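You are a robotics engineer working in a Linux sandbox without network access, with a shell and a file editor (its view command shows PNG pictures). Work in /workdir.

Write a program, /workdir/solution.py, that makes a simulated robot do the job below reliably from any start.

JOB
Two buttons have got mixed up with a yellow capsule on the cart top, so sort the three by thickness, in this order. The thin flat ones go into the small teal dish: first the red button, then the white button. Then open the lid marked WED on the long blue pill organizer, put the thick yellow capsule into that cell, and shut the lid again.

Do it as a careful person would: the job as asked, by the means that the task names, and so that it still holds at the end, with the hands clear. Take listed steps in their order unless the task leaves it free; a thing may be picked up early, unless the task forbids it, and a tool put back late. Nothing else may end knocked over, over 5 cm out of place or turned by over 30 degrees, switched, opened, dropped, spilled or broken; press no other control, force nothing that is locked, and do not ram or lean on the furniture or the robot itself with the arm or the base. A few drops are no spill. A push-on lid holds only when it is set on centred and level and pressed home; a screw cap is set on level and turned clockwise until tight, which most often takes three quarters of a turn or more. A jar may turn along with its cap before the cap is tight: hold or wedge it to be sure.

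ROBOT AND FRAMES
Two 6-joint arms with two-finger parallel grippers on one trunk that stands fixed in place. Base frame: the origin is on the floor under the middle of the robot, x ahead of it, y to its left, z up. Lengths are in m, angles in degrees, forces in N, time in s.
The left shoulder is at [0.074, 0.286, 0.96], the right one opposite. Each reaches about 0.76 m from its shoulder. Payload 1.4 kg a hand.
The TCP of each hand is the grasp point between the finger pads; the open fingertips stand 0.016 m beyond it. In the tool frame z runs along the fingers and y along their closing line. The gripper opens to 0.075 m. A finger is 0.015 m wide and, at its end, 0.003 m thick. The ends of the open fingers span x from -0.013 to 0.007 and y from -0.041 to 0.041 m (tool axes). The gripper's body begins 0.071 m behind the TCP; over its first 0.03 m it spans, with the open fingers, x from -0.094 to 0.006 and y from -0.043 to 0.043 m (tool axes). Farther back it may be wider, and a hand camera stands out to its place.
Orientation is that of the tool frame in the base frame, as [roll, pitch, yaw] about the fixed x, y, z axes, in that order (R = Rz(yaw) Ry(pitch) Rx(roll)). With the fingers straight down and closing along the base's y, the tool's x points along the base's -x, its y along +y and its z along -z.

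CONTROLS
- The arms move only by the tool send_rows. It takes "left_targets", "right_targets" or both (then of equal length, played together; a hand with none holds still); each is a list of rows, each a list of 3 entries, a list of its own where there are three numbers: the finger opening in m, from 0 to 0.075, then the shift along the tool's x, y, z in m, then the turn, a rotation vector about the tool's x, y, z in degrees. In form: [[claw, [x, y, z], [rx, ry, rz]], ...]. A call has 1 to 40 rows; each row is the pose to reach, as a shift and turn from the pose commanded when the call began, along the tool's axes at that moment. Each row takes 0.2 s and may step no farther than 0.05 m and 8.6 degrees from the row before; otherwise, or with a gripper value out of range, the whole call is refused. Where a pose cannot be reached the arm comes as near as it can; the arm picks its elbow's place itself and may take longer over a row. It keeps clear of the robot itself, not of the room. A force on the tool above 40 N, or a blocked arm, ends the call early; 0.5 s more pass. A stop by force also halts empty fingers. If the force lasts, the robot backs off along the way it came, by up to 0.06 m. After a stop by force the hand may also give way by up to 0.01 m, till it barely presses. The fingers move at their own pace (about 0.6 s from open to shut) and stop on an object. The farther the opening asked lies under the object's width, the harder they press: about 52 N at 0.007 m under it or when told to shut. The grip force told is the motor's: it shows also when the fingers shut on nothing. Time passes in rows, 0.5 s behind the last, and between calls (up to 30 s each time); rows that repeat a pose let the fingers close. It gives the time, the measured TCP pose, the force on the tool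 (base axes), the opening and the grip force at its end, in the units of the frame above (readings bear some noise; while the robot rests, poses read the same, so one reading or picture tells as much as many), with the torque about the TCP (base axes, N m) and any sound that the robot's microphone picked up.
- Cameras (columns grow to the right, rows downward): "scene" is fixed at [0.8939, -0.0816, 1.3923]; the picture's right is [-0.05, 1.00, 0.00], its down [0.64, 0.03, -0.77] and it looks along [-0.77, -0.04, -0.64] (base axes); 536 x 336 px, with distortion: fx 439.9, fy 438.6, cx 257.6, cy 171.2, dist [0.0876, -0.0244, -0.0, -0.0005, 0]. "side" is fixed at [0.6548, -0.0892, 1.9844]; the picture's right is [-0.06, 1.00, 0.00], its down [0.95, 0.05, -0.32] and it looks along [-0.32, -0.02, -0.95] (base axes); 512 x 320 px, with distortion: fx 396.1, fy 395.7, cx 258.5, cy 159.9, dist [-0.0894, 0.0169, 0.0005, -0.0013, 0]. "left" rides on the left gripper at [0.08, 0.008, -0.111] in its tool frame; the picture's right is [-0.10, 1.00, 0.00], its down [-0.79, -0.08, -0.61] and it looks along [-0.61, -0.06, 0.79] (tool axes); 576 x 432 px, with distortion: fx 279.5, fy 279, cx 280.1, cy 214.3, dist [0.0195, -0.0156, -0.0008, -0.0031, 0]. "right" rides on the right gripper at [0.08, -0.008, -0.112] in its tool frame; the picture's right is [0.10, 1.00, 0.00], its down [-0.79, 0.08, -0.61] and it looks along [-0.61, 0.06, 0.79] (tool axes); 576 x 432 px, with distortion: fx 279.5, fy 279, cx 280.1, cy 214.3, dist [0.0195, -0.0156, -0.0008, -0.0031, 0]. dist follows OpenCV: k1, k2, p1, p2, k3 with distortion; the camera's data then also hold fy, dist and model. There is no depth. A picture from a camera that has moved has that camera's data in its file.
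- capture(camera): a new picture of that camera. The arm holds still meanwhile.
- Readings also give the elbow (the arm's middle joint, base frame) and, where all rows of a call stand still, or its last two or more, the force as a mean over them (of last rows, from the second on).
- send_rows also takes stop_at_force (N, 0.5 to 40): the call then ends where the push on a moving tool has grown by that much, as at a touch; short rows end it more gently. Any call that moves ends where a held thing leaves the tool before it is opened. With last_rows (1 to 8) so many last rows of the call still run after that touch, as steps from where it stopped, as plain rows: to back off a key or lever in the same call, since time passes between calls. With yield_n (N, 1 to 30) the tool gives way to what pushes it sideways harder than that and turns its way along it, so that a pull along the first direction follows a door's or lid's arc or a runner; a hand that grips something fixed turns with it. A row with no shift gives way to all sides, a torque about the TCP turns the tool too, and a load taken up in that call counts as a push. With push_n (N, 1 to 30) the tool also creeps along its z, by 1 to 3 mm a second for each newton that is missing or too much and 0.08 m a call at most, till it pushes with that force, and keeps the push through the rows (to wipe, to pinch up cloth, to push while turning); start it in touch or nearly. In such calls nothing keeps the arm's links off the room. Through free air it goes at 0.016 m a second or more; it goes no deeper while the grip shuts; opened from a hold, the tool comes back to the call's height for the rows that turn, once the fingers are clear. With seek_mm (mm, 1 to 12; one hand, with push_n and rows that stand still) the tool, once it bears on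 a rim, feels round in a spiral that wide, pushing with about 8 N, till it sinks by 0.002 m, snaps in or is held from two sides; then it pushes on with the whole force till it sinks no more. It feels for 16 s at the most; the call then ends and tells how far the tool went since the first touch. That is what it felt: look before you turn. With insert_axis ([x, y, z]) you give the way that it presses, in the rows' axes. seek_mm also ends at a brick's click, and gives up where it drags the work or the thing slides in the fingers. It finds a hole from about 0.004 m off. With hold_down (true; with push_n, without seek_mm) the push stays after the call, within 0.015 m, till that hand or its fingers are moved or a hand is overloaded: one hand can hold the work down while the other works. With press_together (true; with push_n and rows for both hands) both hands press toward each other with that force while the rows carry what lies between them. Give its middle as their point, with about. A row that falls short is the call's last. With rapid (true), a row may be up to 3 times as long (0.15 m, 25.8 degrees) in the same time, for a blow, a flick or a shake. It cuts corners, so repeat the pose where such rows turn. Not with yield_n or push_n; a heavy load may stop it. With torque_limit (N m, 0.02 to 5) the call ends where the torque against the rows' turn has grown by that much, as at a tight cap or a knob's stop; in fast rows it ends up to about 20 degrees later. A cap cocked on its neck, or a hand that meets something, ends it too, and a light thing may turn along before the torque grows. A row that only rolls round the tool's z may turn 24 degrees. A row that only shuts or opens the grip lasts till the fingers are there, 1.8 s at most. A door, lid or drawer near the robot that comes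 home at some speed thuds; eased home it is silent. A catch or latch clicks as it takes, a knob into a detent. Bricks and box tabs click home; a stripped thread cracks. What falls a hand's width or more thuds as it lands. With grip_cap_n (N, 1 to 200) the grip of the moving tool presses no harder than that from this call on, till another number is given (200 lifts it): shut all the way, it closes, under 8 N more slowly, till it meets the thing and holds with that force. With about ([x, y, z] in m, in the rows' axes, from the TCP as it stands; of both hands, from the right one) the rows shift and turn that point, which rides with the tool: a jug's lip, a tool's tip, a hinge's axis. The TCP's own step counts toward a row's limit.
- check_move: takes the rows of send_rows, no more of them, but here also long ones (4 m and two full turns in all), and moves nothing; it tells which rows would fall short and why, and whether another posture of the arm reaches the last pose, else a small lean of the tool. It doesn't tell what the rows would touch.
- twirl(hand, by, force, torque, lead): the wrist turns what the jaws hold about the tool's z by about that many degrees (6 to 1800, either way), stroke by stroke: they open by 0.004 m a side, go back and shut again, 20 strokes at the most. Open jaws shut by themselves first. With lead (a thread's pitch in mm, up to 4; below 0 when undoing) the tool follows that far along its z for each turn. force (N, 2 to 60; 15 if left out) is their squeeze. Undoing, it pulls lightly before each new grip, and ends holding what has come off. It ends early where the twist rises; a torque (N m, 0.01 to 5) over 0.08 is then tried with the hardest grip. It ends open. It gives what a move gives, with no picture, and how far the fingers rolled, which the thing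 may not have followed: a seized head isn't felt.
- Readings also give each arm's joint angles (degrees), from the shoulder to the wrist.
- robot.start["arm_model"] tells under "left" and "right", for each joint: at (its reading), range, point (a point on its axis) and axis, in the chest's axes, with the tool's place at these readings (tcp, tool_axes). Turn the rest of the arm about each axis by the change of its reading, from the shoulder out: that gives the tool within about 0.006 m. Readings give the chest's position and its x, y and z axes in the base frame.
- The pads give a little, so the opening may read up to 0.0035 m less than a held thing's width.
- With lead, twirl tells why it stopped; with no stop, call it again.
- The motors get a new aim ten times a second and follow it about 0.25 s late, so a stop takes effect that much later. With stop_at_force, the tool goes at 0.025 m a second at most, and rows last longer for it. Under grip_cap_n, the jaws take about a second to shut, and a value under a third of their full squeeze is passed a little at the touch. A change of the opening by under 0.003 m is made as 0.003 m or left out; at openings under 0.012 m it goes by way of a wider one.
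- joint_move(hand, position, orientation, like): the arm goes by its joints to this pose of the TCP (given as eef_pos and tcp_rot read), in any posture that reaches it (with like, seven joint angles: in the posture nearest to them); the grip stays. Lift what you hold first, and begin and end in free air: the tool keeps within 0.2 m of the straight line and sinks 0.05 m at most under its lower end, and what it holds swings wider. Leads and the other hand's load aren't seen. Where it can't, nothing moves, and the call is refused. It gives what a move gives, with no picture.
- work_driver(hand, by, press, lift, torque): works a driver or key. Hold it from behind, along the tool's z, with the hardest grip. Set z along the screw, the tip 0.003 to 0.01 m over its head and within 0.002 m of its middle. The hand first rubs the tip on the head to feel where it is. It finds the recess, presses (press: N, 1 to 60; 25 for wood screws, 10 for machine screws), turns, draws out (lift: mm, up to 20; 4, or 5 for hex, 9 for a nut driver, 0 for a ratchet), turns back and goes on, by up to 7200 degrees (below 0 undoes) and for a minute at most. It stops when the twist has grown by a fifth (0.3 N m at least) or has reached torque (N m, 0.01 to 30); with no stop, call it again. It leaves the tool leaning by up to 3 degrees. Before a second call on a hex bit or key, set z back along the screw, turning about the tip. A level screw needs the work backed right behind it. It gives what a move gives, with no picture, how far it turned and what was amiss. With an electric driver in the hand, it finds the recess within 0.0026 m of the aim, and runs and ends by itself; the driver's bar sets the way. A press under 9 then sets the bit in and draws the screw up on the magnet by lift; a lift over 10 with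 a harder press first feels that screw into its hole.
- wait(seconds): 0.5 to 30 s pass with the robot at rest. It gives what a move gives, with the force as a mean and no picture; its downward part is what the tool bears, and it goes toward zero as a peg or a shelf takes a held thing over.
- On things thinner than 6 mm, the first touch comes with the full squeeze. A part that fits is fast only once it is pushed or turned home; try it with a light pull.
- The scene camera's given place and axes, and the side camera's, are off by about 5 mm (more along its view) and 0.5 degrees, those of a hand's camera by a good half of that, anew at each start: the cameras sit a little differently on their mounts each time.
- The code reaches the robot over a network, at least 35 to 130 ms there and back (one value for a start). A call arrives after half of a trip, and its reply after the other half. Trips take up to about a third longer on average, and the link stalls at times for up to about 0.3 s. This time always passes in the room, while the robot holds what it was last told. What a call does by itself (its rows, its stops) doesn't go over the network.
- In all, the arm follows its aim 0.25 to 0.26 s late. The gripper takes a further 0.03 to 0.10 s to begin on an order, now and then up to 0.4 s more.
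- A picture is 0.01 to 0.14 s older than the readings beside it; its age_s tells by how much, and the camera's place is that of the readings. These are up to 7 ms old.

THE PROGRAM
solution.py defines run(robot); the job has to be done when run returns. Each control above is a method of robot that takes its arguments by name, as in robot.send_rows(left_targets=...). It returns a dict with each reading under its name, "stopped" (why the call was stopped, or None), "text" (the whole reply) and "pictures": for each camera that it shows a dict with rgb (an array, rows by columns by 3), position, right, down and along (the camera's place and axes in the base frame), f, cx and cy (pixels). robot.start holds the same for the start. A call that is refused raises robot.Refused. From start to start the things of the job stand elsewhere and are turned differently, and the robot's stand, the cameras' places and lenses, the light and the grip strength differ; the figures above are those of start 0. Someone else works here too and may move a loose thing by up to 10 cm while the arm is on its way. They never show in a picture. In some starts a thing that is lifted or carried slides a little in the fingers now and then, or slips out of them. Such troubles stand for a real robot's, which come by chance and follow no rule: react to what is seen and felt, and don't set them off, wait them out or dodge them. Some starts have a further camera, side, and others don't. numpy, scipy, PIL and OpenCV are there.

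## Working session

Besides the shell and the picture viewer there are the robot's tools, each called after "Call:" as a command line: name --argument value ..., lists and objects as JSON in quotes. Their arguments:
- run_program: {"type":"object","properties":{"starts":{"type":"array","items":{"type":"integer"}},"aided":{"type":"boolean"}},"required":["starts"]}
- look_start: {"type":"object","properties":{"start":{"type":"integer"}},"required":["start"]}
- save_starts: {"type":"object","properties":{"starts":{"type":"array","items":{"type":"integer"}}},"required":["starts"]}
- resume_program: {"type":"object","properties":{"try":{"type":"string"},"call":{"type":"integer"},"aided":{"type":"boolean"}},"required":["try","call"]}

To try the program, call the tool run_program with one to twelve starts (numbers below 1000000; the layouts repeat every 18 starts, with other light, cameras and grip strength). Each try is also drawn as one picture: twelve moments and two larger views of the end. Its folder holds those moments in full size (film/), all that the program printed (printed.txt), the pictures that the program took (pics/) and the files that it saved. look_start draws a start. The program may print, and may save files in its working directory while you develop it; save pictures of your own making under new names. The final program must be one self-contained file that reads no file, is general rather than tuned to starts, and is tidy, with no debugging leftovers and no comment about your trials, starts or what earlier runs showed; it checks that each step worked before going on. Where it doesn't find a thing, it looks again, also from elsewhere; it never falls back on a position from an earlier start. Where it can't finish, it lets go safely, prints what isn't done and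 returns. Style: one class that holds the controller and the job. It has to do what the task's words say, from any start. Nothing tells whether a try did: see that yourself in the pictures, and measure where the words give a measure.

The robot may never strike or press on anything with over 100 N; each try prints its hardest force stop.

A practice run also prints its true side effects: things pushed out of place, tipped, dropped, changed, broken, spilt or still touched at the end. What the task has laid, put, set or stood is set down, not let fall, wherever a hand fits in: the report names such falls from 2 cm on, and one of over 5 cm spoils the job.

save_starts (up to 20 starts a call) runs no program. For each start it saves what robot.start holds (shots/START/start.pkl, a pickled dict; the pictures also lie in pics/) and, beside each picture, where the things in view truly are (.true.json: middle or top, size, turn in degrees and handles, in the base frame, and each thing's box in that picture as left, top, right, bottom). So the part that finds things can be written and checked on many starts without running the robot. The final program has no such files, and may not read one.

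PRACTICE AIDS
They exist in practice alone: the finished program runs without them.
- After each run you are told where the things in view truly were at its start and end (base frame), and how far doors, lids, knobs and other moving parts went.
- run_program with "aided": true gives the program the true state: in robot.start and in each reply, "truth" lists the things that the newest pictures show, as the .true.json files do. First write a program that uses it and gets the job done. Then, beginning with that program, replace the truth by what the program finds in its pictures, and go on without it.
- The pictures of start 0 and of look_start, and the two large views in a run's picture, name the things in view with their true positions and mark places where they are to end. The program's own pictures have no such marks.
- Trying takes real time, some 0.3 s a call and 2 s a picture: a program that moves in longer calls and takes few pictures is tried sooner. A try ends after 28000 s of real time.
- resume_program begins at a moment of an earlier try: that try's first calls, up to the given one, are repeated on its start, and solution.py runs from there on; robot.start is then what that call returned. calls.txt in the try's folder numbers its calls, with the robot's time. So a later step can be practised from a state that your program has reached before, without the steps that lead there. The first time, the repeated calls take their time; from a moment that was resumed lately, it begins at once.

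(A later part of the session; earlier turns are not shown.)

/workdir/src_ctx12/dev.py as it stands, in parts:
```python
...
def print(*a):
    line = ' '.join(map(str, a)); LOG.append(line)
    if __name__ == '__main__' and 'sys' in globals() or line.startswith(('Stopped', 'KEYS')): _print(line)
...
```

```bash
cd /workdir && sed -n '/== undo_catch/,/== swing/p' runs/060_start93/log.txt | cut -c1-150 | sed 's/org \[.*\] lid/lid/' | head -16; awk '$1>=86 && $1<=97 {printf "%s:%s(%s) ", $1, substr($4,1,4), $2}' runs/060_start85/calls.txt; echo;  awk '$1>=108 && $1<=140 {printf "%s:%s(%s) ", $1, substr($4,1,4), $2}' runs/059_start93/calls.txt; cat > solution.py <<'E'
def run(robot):
    s = robot.start
    print([l for l in s["text"].split("\n") if not l.startswith(("chest", "right_elbow", "left_elbow", "right_joint", "right_tcp", "right_ft"))])
    print([(t["name"][-14:], t.get("centre"), t.get("now"), t.get("tilt")) for t in robot.capture(camera="left")["truth"] if t["name"].endswith(("wednesday lid", "organizer"))])
    robot.capture(camera="scene"); robot.capture(camera="right")
E
```

```text
== undo_catch 0.0 #106
#107 left grip (0.026,) -> 0.0256 0.1 tip [-77.2 -53.9  65.2] lid [-0.0] 
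#108 t=261.3 left tip to [444.2   2.4  37. ] miss [ 0.  -0.   0.1] 0.3deg F [-0.3, -1.2, 2.0] 
#109 t=263.1 left tip to [453.2   2.5  27. ] miss [ 0.  -0.6 -0.1] 0.3deg F [-2.8, 1.1, 2.2] 
#110 t=265.7 left tip to [475.7   2.7  27. ] miss [-0.5  0.6 -0.4] 0.1deg F [-3.3, 1.4, 1.9] 
#111 left grip (0.02,) -> 0.0197 0.1 tip [-27.7 -18.5  22.3] lid [-0.0] 
#112 t=269.0 left tip to [474.7   2.7  16. ] miss [ 1.2 -1.   3.8] 0.9deg F [-4.3, 3.2, 5.4] 
#113 bear left [ -0.  -0. -11.] F [-0.7, 0.2, 7.7] tip [-28.2 -22.8  15.3] lid [-0.0] 
#114 left grip (0.0165, 55.0) -> 0.0174 5.1 tip [-28.2 -22.9  16.4] lid [-0.0] 
#115 left grip (0.013, 55.0) -> 0.0147 5.8 tip [-27.5 -23.   17.1] lid [-0.0] 
   #116 |  stopped in row 3 (left hand): the held thing left the tool; the commanded pose is now the  
#118 relax left F [-0.8, 0.3, 0.3] lid [4.9] 
#118 left grip (0.0095, 55.0) -> 0.0095 0.0 tip [-25.6 -24.6  23.9] lid [4.9] 
#119 left grip (0.02,) -> 0.0204 0.1 tip [-25.6 -24.5  23.9] lid [4.9] 
#120 relax left F [-0.1, 0.6, 0.2] lid [4.8] 
#121 left grip (0.026,) -> 0.0265 0.1 tip [-25.5 -24.4  23.9] lid [4.7] 
86:send(214.5) 87:send(216.2) 88:send(218.8) 89:send(220.2) 90:send(222.3) 91:send(226.9) 92:send(228.8) 93:send(230.4) 94:send(231.7) 95:wait(232.8) 96:join(233.6) 97:send(235.1) 
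108:send(259.2) 109:send(260.5) 110:capt(260.6) 111:send(262.0) 112:send(264.6) 113:send(266.4) 114:send(268.1) 115:send(269.7) 116:send(271.3) 117:send(273.9) 118:send(275.3) 119:send(277.4) 120:send(282.4) 121:send(283.8) 122:send(286.0) 123:wait(287.1) 124:join(287.9) 125:send(289.3) 126:join(290.1) 127:send(291.5) 128:send(294.4) 129:send(295.8) 130:capt(295.9) 131:send(298.2) 132:send(300.4) 133:send(303.2) 134:send(306.9) 135:send(310.5) 136:join(311.4) 137:send(314.1) 138:send(321.0) 139:send(329.8) 140:send(330.6) 
```

Call:
resume_program --try "059_start85" --call 91 --aided true

```text
start 85: the program ran to its end; ended at 224 s after 3 calls; force stops 0; side effects: pill box thursday is still touched; pill box friday is still touched; picture: runs/061_start85/film.png
truly, at the start (base frame, m): coat button middle [0.425, 0.043, 0.802], turned -52.0 degrees; pill dish middle [0.495, -0.109, 0.81], turned 78.0 degrees; coat button middle [0.367, -0.085, 0.802], turned -178.0 degrees; morning pill organizer wednesday lid middle [0.497, 0.12, 0.826], turned to -0.0 degrees (shut 0.0, open 110.0); fish oil capsule middle [0.397, 0.105, 0.805], turned 53.0 degrees; morning pill organizer wednesday cell top [0.502, 0.12, 0.804], turned -90.0 degrees; morning pill organizer tuesday lid middle [0.497, 0.156, 0.826], turned to -0.0 degrees (shut 0.0, open 110.0); morning pill organizer monday lid middle [0.497, 0.191, 0.826], turned to -0.0 degrees (shut 0.0, open 110.0); microwave timer middle [0.383, 0.42, 0.93], turned to 0.0 degrees (shut 0.0, open 200.0); morning pill organizer sunday lid middle [0.497, 0.227, 0.826], turned to -0.0 degrees (shut 0.0, open 110.0); morning pill organizer thursday lid middle [0.497, 0.084, 0.826], turned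 to -0.0 degrees (shut 0.0, open 110.0); morning pill organizer middle [0.502, 0.12, 0.812], turned -90.0 degrees; morning pill organizer friday lid middle [0.497, 0.048, 0.826], turned to -0.0 degrees (shut 0.0, open 110.0); morning pill organizer saturday lid middle [0.497, 0.013, 0.826], turned to -0.0 degrees (shut 0.0, open 110.0); cart leaf bracket middle [0.339, 0.434, 0.733], turned to 0.0 degrees (shut 0.0, open 90.0)
truly, at the end (base frame, m): coat button middle [0.481, -0.113, 0.807], turned -51.0 degrees; pill dish middle [0.496, -0.112, 0.81], turned 78.0 degrees; coat button middle [0.513, -0.112, 0.807], turned -176.0 degrees; morning pill organizer wednesday lid middle [0.498, 0.12, 0.826], turned to -0.0 degrees (shut 0.0, open 110.0); fish oil capsule middle [0.397, 0.105, 0.805], turned 53.0 degrees; morning pill organizer wednesday cell top [0.503, 0.12, 0.804], turned -90.0 degrees; morning pill organizer friday lid middle [0.498, 0.049, 0.826], turned to -0.0 degrees (shut 0.0, open 110.0); morning pill organizer saturday lid middle [0.498, 0.013, 0.826], turned to -0.0 degrees (shut 0.0, open 110.0); morning pill organizer thursday lid middle [0.498, 0.085, 0.826], turned to -0.0 degrees (shut 0.0, open 110.0); morning pill organizer middle [0.503, 0.12, 0.812], turned -90.0 degrees; morning pill organizer tuesday lid middle [0.498, 0.156, 0.826], turned to -0.0 degrees (shut 0.0, open 110.0); morning pill organizer monday lid middle [0.498, 0.192, 0.826], turned to -0.0 degrees (shut 0.0, open 110.0); morning pill organizer sunday lid middle [0.499, 0.227, 0.826], turned to -0.0 degrees (shut 0.0, open 110.0); water bottle middle [0.781, -0.09, 0.906], turned 90.0 degrees; microwave cord middle [0.75, 0.264, 0.812]; lid middle [0.781, -0.09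, 1.01], turned 90.0 degrees
truly, parts that move: morning pill organizer wednesday lid turns from 0 (shut) to 110 (open) degrees: -0 at the start, -0 to -0 on the way, -0 at the end; morning pill organizer tuesday lid turns from 0 (shut) to 110 (open) degrees: -0 at the start, -0 to -0 on the way, -0 at the end; morning pill organizer monday lid turns from 0 (shut) to 110 (open) degrees: -0 at the start, -0 to -0 on the way, -0 at the end; microwave timer turns from 0 (shut) to 200 (open) degrees: 0 at the start, 0 to 0 on the way, 0 at the end; morning pill organizer sunday lid turns from 0 (shut) to 110 (open) degrees: -0 at the start, -0 to -0 on the way, -0 at the end; morning pill organizer thursday lid turns from 0 (shut) to 110 (open) degrees: -0 at the start, -0 to -0 on the way, -0 at the end; morning pill organizer friday lid turns from 0 (shut) to 110 (open) degrees: -0 at the start, -0 to -0 on the way, -0 at the end; morning pill organizer saturday lid turns from 0 (shut) to 110 (open) degrees: -0 at the start, -0 to -0 on the way, -0 at the end
['time_s: 223.4', 'left_eef_pos: [0.4696, 0.1048, 0.8159]', 'left_tcp_rot: [-117.3, 15.3, -100.9]', 'left_force: [0.8, -0.4, 7.4]', 'left_ft_torque: [-0.09, -0.08, 0.0]', 'left_finger_gap: 0.0209', 'left_grasp_force: 3.3', 'left_joint angles: [28.4, 34.2, 0.0, 142.9, -58.5, 112.5, 84.7]', 'right_eef_pos: [0.4988, 0.0287, 0.8383]', 'right_force: [-1.3, -0.1, 14.0]', 'right_still pressing with: 12', 'right_finger_gap: 0.0', 'right_grasp_force: 40.9', "left joints allow a turn about the tool's z of: [210.0, -30.0]"]
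[(' wednesday lid', [0.498, 0.12, 0.826], -0.0, None), ('pill organizer', [0.503, 0.12, 0.812], None, 0)]
```

```bash
cd /workdir && ls && cat build.sh && wc -l src/*.py && cat src/e_job.py
```

```text
build.sh
cal0.pkl
cal77.py
calall.py
cand.py
cmp.py
crops.py
crops2.py
draw.py
ed.py
exp
final_v1.py
final_v2.py
final_v3.py
final_v4.py
fit.py
hov.py
m.py
mkres.py
mkshots.py
mont.py
pics
reg.py
rp.py
runs
sc.py
sc2.py
sc3.py
sheet.py
shots
solution.py
src
src_ctx10
src_ctx12
src_ctx4
src_ctx5
src_ctx6
src_ctx7
src_ctx8
src_ctx9
start0
summ.sh
t.py
t2.py
t3.py
t4.py
t5.py
t6.py
t7.py
t8.py
t9.py
tools_sum.py
tr.py
tv.py
ver.py
view
#!/bin/sh
# build.sh [tail files]: concatenates the parts into solution.py
cd /workdir; cat src/a_head.py src/a_init.py src/b_vision.py src/c_motion.py $(ls src/d_*.py src/e_*.py 2>/dev/null) "$@" > solution.py; python3 -c "import ast;ast.parse(open('solution.py').read())"
  273 src/a_head.py
   37 src/a_init.py
  352 src/b_vision.py
  153 src/c_motion.py
  128 src/d_plan.py
  124 src/dev.py
  417 src/e_job.py
    4 src/z_tail.py
 1488 total

    # ---- Looking about ----

    def park(self, hand):
        if not self.arms[hand].parked:
            side = SIDE[hand]
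            self.travel(hand, tip_pose(np.array([0.26, side * 0.28, self.top + 0.15]), hand_axes(-side * 15, 14)), 0.12)
            self.arms[hand].parked = True

    def use(self, hand):
        """Let one hand work, with the other out of its way and its own camera calibrated."""
        self.park(OTHER[hand])
        self.hand, self.arms[hand].parked = hand, False
        for ahead in (0.01, 0.03, -0.09):
            if not self.arms[hand].calibrated and ORGANIZER in self.things:
                if hand not in self.aligned:
                    self.look_down(self.on_organizer([-0.05, 0, 0]))
                self.grip(hand, OPEN)
                self.look_down(self.on_organizer([ahead, -0.06 * (hand == "right"), 0]), 0.07, 25)

    def look_down(self, spot, height=0.12, lean=10):
        """Look at the cart top from over a spot, as nearly as the working hand may go there."""
        hand = self.hand
        y = min(spot[1], 0.11 if hand == "right" else max(self.free_to - 0.12, 0.0))
        point = np.array([max(spot[0] - 0.02, 0.33), max(y, -0.11) if hand == "left" else y, self.top + height])
        view = self.choose(hand, [
            SimpleNamespace(gap=self.arms[hand].gap, pose=tip_pose(point, hand_axes(heading, lean + more)),
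                            cost=0.3 * more + 0.1 * abs(heading))
            for heading, more in product((0, -20 * SIDE[hand]), range(0, 41, 5))], spare=5)
        if view:
            self.travel(hand, view.pose, 0.07)
        return self.look(hand)

    def search(self, name):
        """Look for a thing where it last was, then all over the cart top."""
        middle = self.things.get(ORGANIZER, [0.47, 0.0])[:2]
        spots = [self.things[name]] if name in self.things else []
        spots += [np.add(middle, step) for step in
                  ((-0.06, -0.1), (-0.06, 0.07), (0.05, -0.12), (-0.09, -0.22), (0.06, 0.04), (-0.12, -0.02))]
        if not any(name in self.look_down(spot).found for spot in spots):
            raise RuntimeError(f"the {name} is nowhere to be seen")

    def survey(self):
        pictures = self.robot.start["pictures"]
        for _ in range(2):
            self.measure_top(self.make_view("scene", pictures["scene"]))
        self.measure(self.make_view("scene", pictures["scene"]), ())
        self.use("right")
        for name in (ORGANIZER, DISH):
            if name not in self.things:
                self.search(name)

    # ---- Picking and placing ----

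    def holds(self, name):
        """Whether the fingers are closed on a thing. The grip on the capsule may be too light to be felt."""
        gap, force = self.reading[self.hand + "_finger_gap"], self.reading[self.hand + "_grasp_force"]
        return 0.005 < gap < 0.0115 if name == CAPSULE else 0.015 < gap < 0.029 and force > 1.3

    def squeeze(self, name):
        """Close the fingers on a small thing. Shutting them would crush the capsule, even with a
        capped grip, so they are sent only a little under its width, anew till they hold it lightly."""
        hand = self.hand
        if name != CAPSULE:
            self.grip(hand, 0.0, 25.0)
            return
        for attempt in range(8):
            self.grip(hand, 2 * CAPSULE_RADII[1] + 0.005)
            self.grip(hand, single_step(self.reading[hand + "_finger_gap"], 0.00875 - 0.0001 * max(attempt - 3, 0)))
            if self.holds(name) and self.reading[hand + "_grasp_force"] > (2.0 if attempt < 3 else 0.7):
                return

    def touch_down(self, pose):
        """Lower the fingertips till they bear lightly on what lies under this pose."""
        depth, height = 0.003, np.inf
        for _ in range(3):
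            if not self.glide(self.hand, [shifted(pose, -depth * UP)], 0.03, touching=True):
                return
            before, height = height, self.pose(self.hand)[0][2] - pose[0][2] - 0.005 * abs(pose[1][2, 0])
            if height < 0.001:
                return
            if before - height < 0.0005:
                break
            depth += height
        self.relax(self.hand)

    def pick_up(self, name, plan_goal):
        """One attempt to take a small thing, if possible with a hand that also reaches its goal.
        Gives the grasp if the thing is held."""
        self.search(name)
        grasps = [grasp for hand in HANDS if (grasp := self.plan_grasp(hand, name))]
        if not grasps:
            raise RuntimeError(f"the {name} can't be reached")
        planned = self.things[name].copy()
        grasp = max(grasps, key=lambda g: g.merit + 3 * (g.hand == self.hand) + 15 * bool(plan_goal(g))
                    - 150 * max(-SIDE[g.hand] * planned[1] - 0.12, 0))
        hand = grasp.hand
        self.tried.append(grasp)
        self.use(hand)

        def over(height):
            place = self.things[name]
            return tip_pose(np.r_[place[:2], self.floor_under(name, place) + height], grasp.pose[1])

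        self.grip(hand, grasp.gap)
        self.travel(hand, over(0.045))
        for height in (0.02, 0.01):
            found = self.look(hand, SMALL if height > 0.01 else [name]).found
            turned = abs((self.things[name][2] - planned[2] + 90) % 180 - 90) * (name == CAPSULE)
            if name not in found or self.moved(name, planned) > 0.012 or turned > 20:
                return None
            self.settle(hand, over(height), 0.003 if height > 0.01 else 0.001)
        self.touch_down(over(0.0))
        self.squeeze(name)
        if self.holds(name):
            self.glide(hand, [tip_pose(self.tip(hand) * [1, 1, 0] + (self.top + CARRY) * UP, grasp.pose[1])], 0.05)
        if self.holds(name) and not self.left_behind(name):
            del self.things[name]
            self.tried.clear()
            return grasp
        self.release(grasp.gap)
        return None

    def left_behind(self, name):
        place = self.things[name]
        return name in self.look(self.hand, [name]).found and self.moved(name, place) < 0.015

    def release(self, gap):
        self.grip(self.hand, gap)
        self.glide(self.hand, [shifted(self.pose(self.hand), 0.04 * UP)], 0.05)

    def carry(self, name, *poses):
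        """Take the held thing low over the cart top through these poses. Tells whether it is still held."""
        for pose in poses:
            if self.holds(name):
                self.travel(self.hand, pose, CARRY)
        return self.holds(name)

    def set_down(self, name, goal):
        self.settle(self.hand, shifted(goal.pose, 0.012 * UP), 0.002)
        self.touch_down(goal.pose)
        self.things[name] = np.r_[self.tip(self.hand)[:2], goal.heading]
        self.release(goal.gap)

    def set_aside(self, name, grasp):
        for _ in range(3):
            goal = self.plan_aside(grasp)
            if not goal:
                raise RuntimeError(f"there is no room for the {name}")
            if not self.carry(name, shifted(goal.pose, CARRY * UP)):
                return
            self.look(self.hand, [other for other in SMALL if other != name])
            if not self.overlap(name, goal.point, 0.035):
                break
        self.set_down(name, goal)

    def move(self, name, plan_goal, put, arrived):
        """Take a small thing to its goal till it is seen there. A hand that doesn't reach
        the goal leaves the thing for the other hand."""
        for _ in range(10):
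            grasp = self.pick_up(name, plan_goal)
            if grasp:
                (put if plan_goal(grasp) else self.set_aside)(name, grasp)
                if arrived(name):
                    return
        raise RuntimeError(f"the {name} couldn't be moved")

    # ---- The buttons ----

    def put_in_dish(self, name, grasp):
        """Set the held button down in the dish, going round the organizer's end."""
        x, y, _ = self.in_organizer(self.tip(self.hand))
        if y > -BODY[1]:
            self.carry(name, tip_pose(self.on_organizer([x, -BODY[1] - 0.025, CARRY]), grasp.pose[1]))
        for _ in range(5):
            goal, planned = self.plan_dish(grasp), self.things[DISH].copy()
            if not goal:
                return self.set_aside(name, grasp)
            if not self.carry(name, shifted(goal.pose, (CARRY - DISH_FLOOR) * UP)):
                return
            seen = (DISH in self.look(self.hand, [other for other in (RED, WHITE) if other != name]).found
                    or DISH in self.look("scene", ()).found)
            shift = (self.things[DISH] - planned) * [1, 1, 0]
            if seen and np.linalg.norm(shift) < 0.012:
                goal.pose = shifted(goal.pose, shift)
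                return self.set_down(name, goal)
        self.set_aside(name, grasp)

    def seen_in_dish(self, name):
        self.search(name)
        return self.in_dish(self.things[name])

    def sort_button(self, name):
        self.move(name, self.plan_dish, self.put_in_dish, self.seen_in_dish)

    # ---- The lid ----

    def at_cell(self, point, plan, tip=TIP):
        """The planned way to hold the tool, with its tip at a point reckoned from the cell."""
        return tip_pose(self.on_organizer(np.add(point, [0, self.cell_y, 0])),
                        turn("z", self.things[ORGANIZER][2]) @ plan.axes, tip)

    def look_at_lid(self):
        """Look at the organizer from above, for the WED lid's place and angle."""
        for ahead in (0.0, -0.04, 0.03):
            view = self.look_down(self.on_organizer([ahead, self.cell_y, 0]))
            if ORGANIZER in view.found and view.anchored and self.read_labels(view):
                return self.measure_lid(view)
            self.look("scene", ())
        raise RuntimeError("the WED lid is nowhere to be seen")

    def hold_organizer(self):
        """Bear on a shut lid with the right hand, for the organizer is light and loose."""
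        point = [-0.012, -0.078, LID_TOP]
        plan = self.plan_at_cell("right", point, 0.0, [
            (heading, lean, 0, 0.1 * abs(heading - 75) + 0.3 * abs(lean - 34))
            for heading, lean in product(range(55, 96, 5), (26, 30, 34, 38))], spare=12)
        if not plan:
            raise RuntimeError("the organizer can't be held")
        self.arms["right"].parked = False
        self.grip("right", 0.0, 20.0)
        planned = self.things[ORGANIZER]
        self.travel("right", self.at_cell(point + 0.035 * UP, plan), 0.07)
        if not self.organizer_stays(planned):
            return False
        self.settle("right", self.at_cell(point + 0.012 * UP, plan), 0.002)
        self.glide("right", [self.at_cell(point + 0.003 * UP, plan)], 0.02, touching=True)
        return (self.bear("right", -8 * UP) and self.bear("right", -16 * UP)
                and self.send("right", [self.arms["right"].aim] * 3, push_n=12.0, hold_down=True)
                and self.organizer_stays(planned))

    def organizer_stays(self, place):
        found = self.look("left", ()).found
        return ORGANIZER in found and np.all(np.abs(self.things[ORGANIZER] - place) < [0.01, 0.01, 5])

    def undo_catch(self, plan, offset):
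        """With the jaws slanting, one finger gets under the lid's lip and the other onto the next
        lid, which is thus kept shut. Squeezing step by step lifts the lip till the catch gives."""
        y = offset - 0.02
        self.grip("left", plan.gap)
        self.settle("left", self.at_cell([-0.058, y, 0.037], plan), 0.003)
        self.settle("left", self.at_cell([-0.049, y, 0.027], plan), 0.001)
        self.glide("left", [self.at_cell([-0.0265, y, 0.027], plan)], 0.02, touching=True)
        self.grip("left", 0.02)
        self.glide("left", [self.at_cell([-0.0275, y, 0.016], plan)], 0.02, touching=True)
        self.bear("left", -11 * UP)
        height, force = self.pose("left")[0][2], 0.0
        for gap in (0.0165, 0.013, 0.0095, 0.006, 0.0025):
            calm = self.grip("left", gap, 55.0, rows=4) and self.pose("left")[0][2] < height + 0.008
            before, force = force, self.reading["left_grasp_force"]
            if not calm or force < before - 2.5:
                break
        self.next_lid_lifted |= offset != 0 or self.pose("left")[0][2] > height + 0.009
        self.grip("left", 0.02)
        self.relax("left")
        self.grip("left", plan.gap)
        self.glide("left", [self.at_cell([-0.05, y, 0.033], plan), self.at_cell([-0.065, y, 0.045], plan)], 0.04)

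    def swing_lid(self, plan):
        """Raise the lid on the lower finger. A finger that stays behind tells that the catch still holds."""
        self.grip("left", 0.04)
        self.look("left", ())
        finger = TIP + [0, self.arms["left"].gap / 2, 0]
        before, under = (self.at_cell([x, -0.005, 0.016], plan, finger) for x in (-0.049, -0.031))
        arc = [self.at_cell(lid_point(0.0545, angle) - [0, 0.004, 0], plan, finger) for angle in range(10, 107, 16)]
        self.settle("left", before, 0.002)
        self.glide("left", [under], 0.03, touching=True)
        self.glide("left", arc[:2], 0.03, touching=True)
        if arc[1][0][2] - self.pose("left")[0][2] > 0.01:
            self.glide("left", [under, before], 0.03, touching=True)
            self.glide("left", [self.at_cell([-0.065, -0.02, 0.045], plan)], 0.04)
            return False
        self.glide("left", arc[2:], 0.04, touching=True)
        self.glide("left", [self.at_cell([-0.065, 0, 0.09], plan, finger)], 0.05)
        self.lid_angle = 104.0
        return True

    def plan_catch(self):
        plan = self.plan_at_cell("left", [-0.0245, -0.024, 0.025], 0.026, [
            (heading, lean, -69, abs(heading + 3) + abs(lean - 65))
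            for heading, lean in product((-13, -8, -3, 2, 7), (59, 62, 65))], (ORGANIZER, CAPSULE))
        if not plan:
            raise RuntimeError("the lid can't be reached")
        return plan

    def lid_is_free(self, name):
        """Whether a thing is seen to lie out of the way of the hand that undoes the catch."""
        self.search(name)
        plan = self.plan_catch()
        others = [other for other in self.things if other != name]
        return min(self.clearance(self.at_cell([x, -0.024, 0.025], plan), plan.gap, others)
                   for x in (-0.046, -0.0245)) > 0.008

    def open_lid(self):
        self.use("left")
        self.look_at_lid()
        if not self.lid_is_free(CAPSULE):
            self.move(CAPSULE, self.plan_aside, self.set_aside, self.lid_is_free)
            self.use("left")
        pinched = False
        for offset in (0.0, -0.003, 0.003, -0.005, 0.005):
            plan = self.plan_catch()
            self.grip("left", plan.gap)
            self.travel("left", self.at_cell([-0.095, -0.078, 0.11], plan), 0.06)
            self.look("left")
            self.glide("left", [self.at_cell([-0.075, -0.055, 0.065], plan)])
            if self.hold_organizer() and not (pinched and self.swing_lid(plan)):
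                self.undo_catch(plan, offset)
                self.swing_lid(plan)
                pinched = True
            self.relax("right")
            self.glide("right", [shifted(self.pose("right"), 0.05 * UP)], 0.05)
            self.use("left")
            self.look_at_lid()
            if self.lid_angle > 90:
                return
            if self.lid_angle > 0:
                self.lower_lid()
                self.look_at_lid()
        raise RuntimeError("the lid doesn't open")

    def plan_push(self, point):
        plan = self.plan_at_cell(self.hand, point, 0.0,
                                 [(0, lean, 0, 0.3 * abs(lean - 18)) for lean in range(10, 51, 2)], spare=15, tip=HEEL)
        if not plan:
            raise RuntimeError("the lid can't be reached")
        return plan

    def lower_lid(self):
        """Push the lid down from behind with shut fingers."""
        hand, behind = self.hand, np.array([0.07, 0.0, 0.066])
        plan = self.plan_push(behind + 0.045 * UP)
        self.grip(hand, 0.0, 20.0)
        self.travel(hand, self.at_cell(behind + 0.045 * UP, plan, HEEL), 0.11)
        self.settle(hand, self.at_cell(behind + 0.03 * UP, plan, HEEL), 0.004)
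        way = [behind] + [lid_point(0.043, angle) + 0.003 * UP for angle in (90, 70, 50, 30, 14)]
        self.glide(hand, [self.at_cell(point, plan, HEEL) for point in way], 0.04, touching=True)
        self.lid_angle = 0.0

    def press_lid(self, y, most):
        """Press a lid home, over the organizer's base so as not to tip it, till its catch clicks.
        Gives the force that this took."""
        hand, way = self.hand, turn("z", self.things[ORGANIZER][2]) @ [0.12, 0, -1]
        plan = self.plan_push([-0.018, y, 0.048])
        self.grip(hand, 0.0, 20.0)
        self.settle(hand, self.at_cell([-0.018, y, 0.048], plan, HEEL), 0.0015)
        self.glide(hand, [self.at_cell([-0.018, y, 0.028], plan, HEEL)], 0.02, touching=True)
        for force in (5, 9, 13, 17, 21, 26, 31, 36):
            self.bear(hand, force * way, briefly=force > 20)
            if self.clicked or force > most:
                break
        self.bear(hand, 3 * way)
        self.glide(hand, [shifted(self.pose(hand), 0.05 * UP)], 0.04)
        return force

    def shut_lid(self):
        """Shut the WED lid, and press on the next one too if the jaws may have lifted it."""
        self.clicked = False
        for _ in range(6):
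            self.look_at_lid()
            if self.lid_angle > 0:
                self.lower_lid()
                continue
            force = self.press_lid(0.0, np.inf)
            if self.clicked:
                if self.next_lid_lifted:
                    self.clicked = False
                    self.press_lid(-CELL_PITCH, force)
                return
        raise RuntimeError("the lid doesn't click shut")

    # ---- The capsule ----

    def put_in_cell(self, name, grasp):
        """Bring the held capsule over the cell from the front and let it go inside."""
        hand, plan = self.hand, self.plan_cell(grasp)
        if not self.carry(name, self.at_cell([-0.065, 0, CARRY], plan)):
            return
        for point, within in (([-0.002, 0, CARRY], 0.002), ([-0.002, 0, 0.033], 0.0008)):
            self.look(hand, ())
            self.settle(hand, self.at_cell(point, plan), within)
        self.glide(hand, [self.at_cell([-0.002, 0, 0.013], plan)], 0.02, touching=True)
        self.release(max(self.reading[hand + "_finger_gap"] + 0.005, 0.014))

    def seen_in_cell(self, _name):
        return any(self.cell_is_filled(self.look_down(self.on_organizer([ahead, self.cell_y, 0])))
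                   for ahead in (0.0, 0.04, -0.03))

    def fill_cell(self):
        self.move(CAPSULE, self.plan_cell, self.put_in_cell, self.seen_in_cell)

    # ---- The job ----

    def let_go(self):
        """Set down what the working hand still holds, and take both hands away."""
        hand = self.hand
        if hand and (self.holds(RED) or self.holds(CAPSULE)):
            self.touch_down(tip_pose(np.r_[self.tip(hand)[:2], self.top], self.pose(hand)[1]))
            self.release(self.reading[hand + "_finger_gap"] + 0.01)
        for hand in HANDS:
            self.park(hand)

    def work(self):
        steps = [("find the things", self.survey),
                 ("put the red button into the dish", lambda: self.sort_button(RED)),
                 ("put the white button into the dish", lambda: self.sort_button(WHITE)),
                 ("open the WED lid", self.open_lid),
                 ("put the capsule into the WED cell", self.fill_cell),
                 ("shut the WED lid", self.shut_lid)]
        try:
            while steps:
                steps[0][1]()
                del steps[0]
        except (RuntimeError, self.robot.Refused) as trouble:
            print(f"Stopped, as {trouble}. Not done: {', '.join(words for words, _ in steps)}.")
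        with suppress(self.robot.Refused):
            self.let_go()
```

```bash
cd /workdir && cat src/c_motion.py src/a_init.py
```

```text
    # ---- Moving ----

    def forward(self, hand, angles):
        """The tool's pose as it would be read at these joint angles, and its Jacobian."""
        arm = self.arms[hand]
        spin, shift, points, axes = np.eye(3), np.zeros(3), [], []
        for point, axis, change in zip(arm.points, arm.axes, angles - arm.angles):
            points.append(spin @ point + shift)
            axes.append(spin @ axis)
            step = from_vector(axis * change)
            shift, spin = shift + spin @ (point - step @ point), spin @ step
        position = spin @ arm.tcp + shift
        return position, spin @ arm.tool, np.c_[np.cross(axes, position - np.array(points)), axes].T

    def inverse(self, hand, pose, angles):
        """Joint angles within the limits that come nearest to a pose, its position first."""
        low, high = (self.arms[hand].limits + [1.5, -1.5]).T
        weight = np.repeat([1.0, 0.1], 3)
        for _ in range(40):
            position, tool, jacobian = self.forward(hand, angles)
            miss = weight * np.r_[pose[0] - position, cv2.Rodrigues(pose[1] @ tool.T)[0].ravel()]
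            jacobian = weight[:, None] * jacobian
            for _ in range(2):
                step = np.degrees(np.linalg.solve(jacobian.T @ jacobian + 1e-5 * np.eye(6), jacobian.T @ miss))
                jacobian = jacobian * ~((angles <= low) & (step < 0) | (angles >= high) & (step > 0))
            angles = np.clip(angles + step / max(1.0, np.abs(step).max() / 15), low, high)
            if np.abs(step).max() < 0.005:
                break
        return angles

    def joint_angles(self, hand):
        angles = np.array(self.reading[hand + "_joint angles"])[self.arms[hand].joints]
        return self.inverse(hand, self.read_pose(hand), angles)

    def pose(self, hand):
        """Where the tool truly is, as far as the pictures have told."""
        position, tool = self.read_pose(hand)
        return position + self.error[hand][:3] / 1000, from_vector(self.error[hand][3:]) @ tool

    def as_read(self, hand, pose):
        return pose[0] - self.error[hand][:3] / 1000, from_vector(-self.error[hand][3:]) @ pose[1]

    def note(self, reply):
        self.reading.update(reply)
        self.clicked |= "click" in str(reply.get("heard"))
        return reply

    def send(self, hand, aims, **options):
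        """Command a hand through these poses. Tells whether it went all the way."""
        arm = self.arms[hand]
        for first in range(0, len(aims), 40):
            batch, (position, tool) = aims[first:first + 40], arm.aim
            rows = [[arm.gap, (tool.T @ (p - position)).tolist(), to_vector(tool.T @ r).tolist()] for p, r in batch]
            reply = self.note(self.robot.send_rows(**{hand + "_targets": rows}, **options))
            self.stopped = reply["stopped"] or ""
            if self.stopped or "out of reach" in reply["text"]:
                self.note(self.robot.wait(seconds=0.5))
                self.relax(hand)
                if self.stopped:
                    self.arms[OTHER[hand]].aim = self.read_pose(OTHER[hand])
                return False
            arm.aim = batch[-1]
        return True

    def relax(self, hand):
        """Command a hand to be where it is. It then presses no more, and its command is known."""
        self.arms[hand].aim = self.read_pose(hand)
        with suppress(self.robot.Refused):
            self.note(self.robot.joint_move(
                hand=hand, position=self.reading[hand + "_eef_pos"], orientation=self.reading[hand + "_tcp_rot"],
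                like=self.reading[hand + "_joint angles"]))

    def glide(self, hand, poses, speed=0.1, touching=False):
        """Move along straight lines through true poses. Each joint is led by as much as it
        trails in its direction, which is learnt anew from every move through free air.
        A move that is stopped by a thing stirring in the fingers is taken up again."""
        arm = self.arms[hand]
        here, way = self.read_pose(hand), [self.joint_angles(hand)]
        for goal in (self.as_read(hand, pose) for pose in poses):
            for pose in between(here, goal, 0.2 * speed, 6.0):
                angles = self.inverse(hand, pose, way[-1])
                way += list(np.linspace(way[-1], angles, int(np.abs(angles - way[-1])[:4].max() / 4) + 2)[1:])
            here = goal
        aims = [arm.aim]
        for before, angles in zip(way, way[1:]):
            arm.rising = np.where(np.abs(angles - before) > 0.1, angles > before, arm.rising)
            led = np.clip(angles + np.choose(arm.rising, arm.lead), *(arm.limits + [0.5, -0.5]).T)
            aims += between(aims[-1], self.forward(hand, led)[:2], 0.045, 8.0)
        last = aims.pop()
        aims += [between(aims[-1], last, 1.0, 360.0, 4)[2]] + [last] * 4
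        for _ in range(4):
            if self.send(hand, aims[1:]):
                break
            if touching or "held thing" not in self.stopped:
                return False
            nearest = np.argmin([np.linalg.norm(aim[0] - arm.aim[0]) for aim in aims[:-1]])
            aims = [arm.aim] + between(arm.aim, aims[nearest], 0.02, 6.0) + aims[nearest + 1:]
        else:
            return False
        if not touching:
            lead = np.clip(led - self.joint_angles(hand), -2.5, 2.5)
            arm.lead[arm.rising, np.arange(6)] = lead
            arm.lead[1 - arm.rising, np.arange(6)] = np.where(
                arm.rising, np.minimum(arm.lead[0], lead), np.maximum(arm.lead[1], lead))
        return True

    def settle(self, hand, pose, within=0.0008, speed=0.05):
        """Bring the tool onto a true pose in free air."""
        for _ in range(4):
            if not self.glide(hand, [pose], speed):
                return False
            if np.linalg.norm(self.pose(hand)[0] - pose[0]) < within:
                return True
        return np.linalg.norm(self.pose(hand)[0] - pose[0]) < within + 0.003

    def grip(self, hand, gap, force=200.0, rows=3):
        arm = self.arms[hand]
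        arm.gap = gap
        return self.send(hand, [arm.aim] * rows, grip_cap_n=force)

    def look(self, camera, names=SMALL):
        view = self.make_view(camera, self.robot.capture(camera=camera)["pictures"][camera])
        for share in (0.4, 0.6):
            if camera in HANDS and not self.arms[camera].calibrated:
                self.calibrate_camera(view, share)
                view.position, view.axes = self.camera_pose(view, view.error)
        return self.measure(view, names)

    def tip(self, hand, tip=TIP):
        position, tool = self.pose(hand)
        return position + tool @ tip

    def on_organizer(self, point):
        """Points of the organizer's frame in the room."""
        x, y, yaw = self.things[ORGANIZER]
        return point @ turn("z", yaw).T + [x, y, self.top]

    def in_organizer(self, point):
        return (point - self.on_organizer(np.zeros(3))) @ turn("z", self.things[ORGANIZER][2])

    def bear(self, hand, force, briefly=False):
        """Press on what the tool touches, by leading each soft joint as this force needs.
        A long lead is taken back within the call, or the arm would count as blocked."""
        arm = self.arms[hand]
        angles = self.joint_angles(hand)
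        torque = self.forward(hand, angles)[2][:3].T @ force
        lead = np.choose(torque > 0, arm.lead) * np.tanh(np.abs(torque) / 0.2) + torque / JOINT_STIFFNESS
        if not briefly:
            lead /= max(np.abs(lead).max() / MOST_LEAD, 1.0)
        pose = self.forward(hand, np.clip(angles + lead, *(arm.limits + [0.5, -0.5]).T))[:2]
        aims = between(arm.aim, pose, 0.004, 2.0) + [pose]
        return self.send(hand, aims + briefly * ([pose] + between(pose, arm.aim, 0.01, 4.0)))

class PillSorter:
    """The controller and the job."""

    def __init__(self, robot):
        self.robot = robot
        self.reading = dict(robot.start)
        self.arms = {hand: self.make_arm(hand) for hand in HANDS}
        self.error = {camera: np.zeros(6) for camera in robot.start["pictures"]}
        self.aligned = set()
        self.top = self.reading["chest position"][2] - 0.15
        self.things = {}
        self.cell_y, self.lid_angle = 0.0, 0.0
        self.bare_ends, self.free_to = [], -np.inf
        self.hand, self.stopped = None, ""
        self.clicked = self.next_lid_lifted = False
        self.tried = []

    def make_arm(self, hand):
        model, picture = self.reading["arm_model"][hand], self.reading["pictures"][hand]
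        joints = [k for k, axis in enumerate(model["axis"]) if any(axis)]
        chest, chest_axes = np.array(self.reading["chest position"]), np.array(self.reading["chest axes"])
        limits = np.array(model["range"], float)[joints]
        limits[ELBOW, 0] = NEARLY_STRAIGHT
        position, tool = self.read_pose(hand)
        place = tool.T @ (picture["position"] - position)
        axes = tool.T @ np.array([picture["right"], picture["down"], picture["along"]]).T
        return SimpleNamespace(
            joints=joints, angles=np.array(model["at"])[joints], limits=limits,
            points=np.array(model["point"])[joints] @ chest_axes + chest,
            axes=np.array(model["axis"])[joints] @ chest_axes, tcp=position, tool=tool,
            camera_given=place, camera_place=place, camera_axes=Rotation.from_matrix(axes).as_matrix(),
            calibrated=False, parked=False, gap=min(self.reading[hand + "_finger_gap"], OPEN), aim=(position, tool),
            lead=np.array([-JOINT_LAG, JOINT_LAG]), rising=np.zeros(len(joints), int))

    def read_pose(self, hand):
        return np.array(self.reading[hand + "_eef_pos"]), turn("xyz", self.reading[hand + "_tcp_rot"])
```

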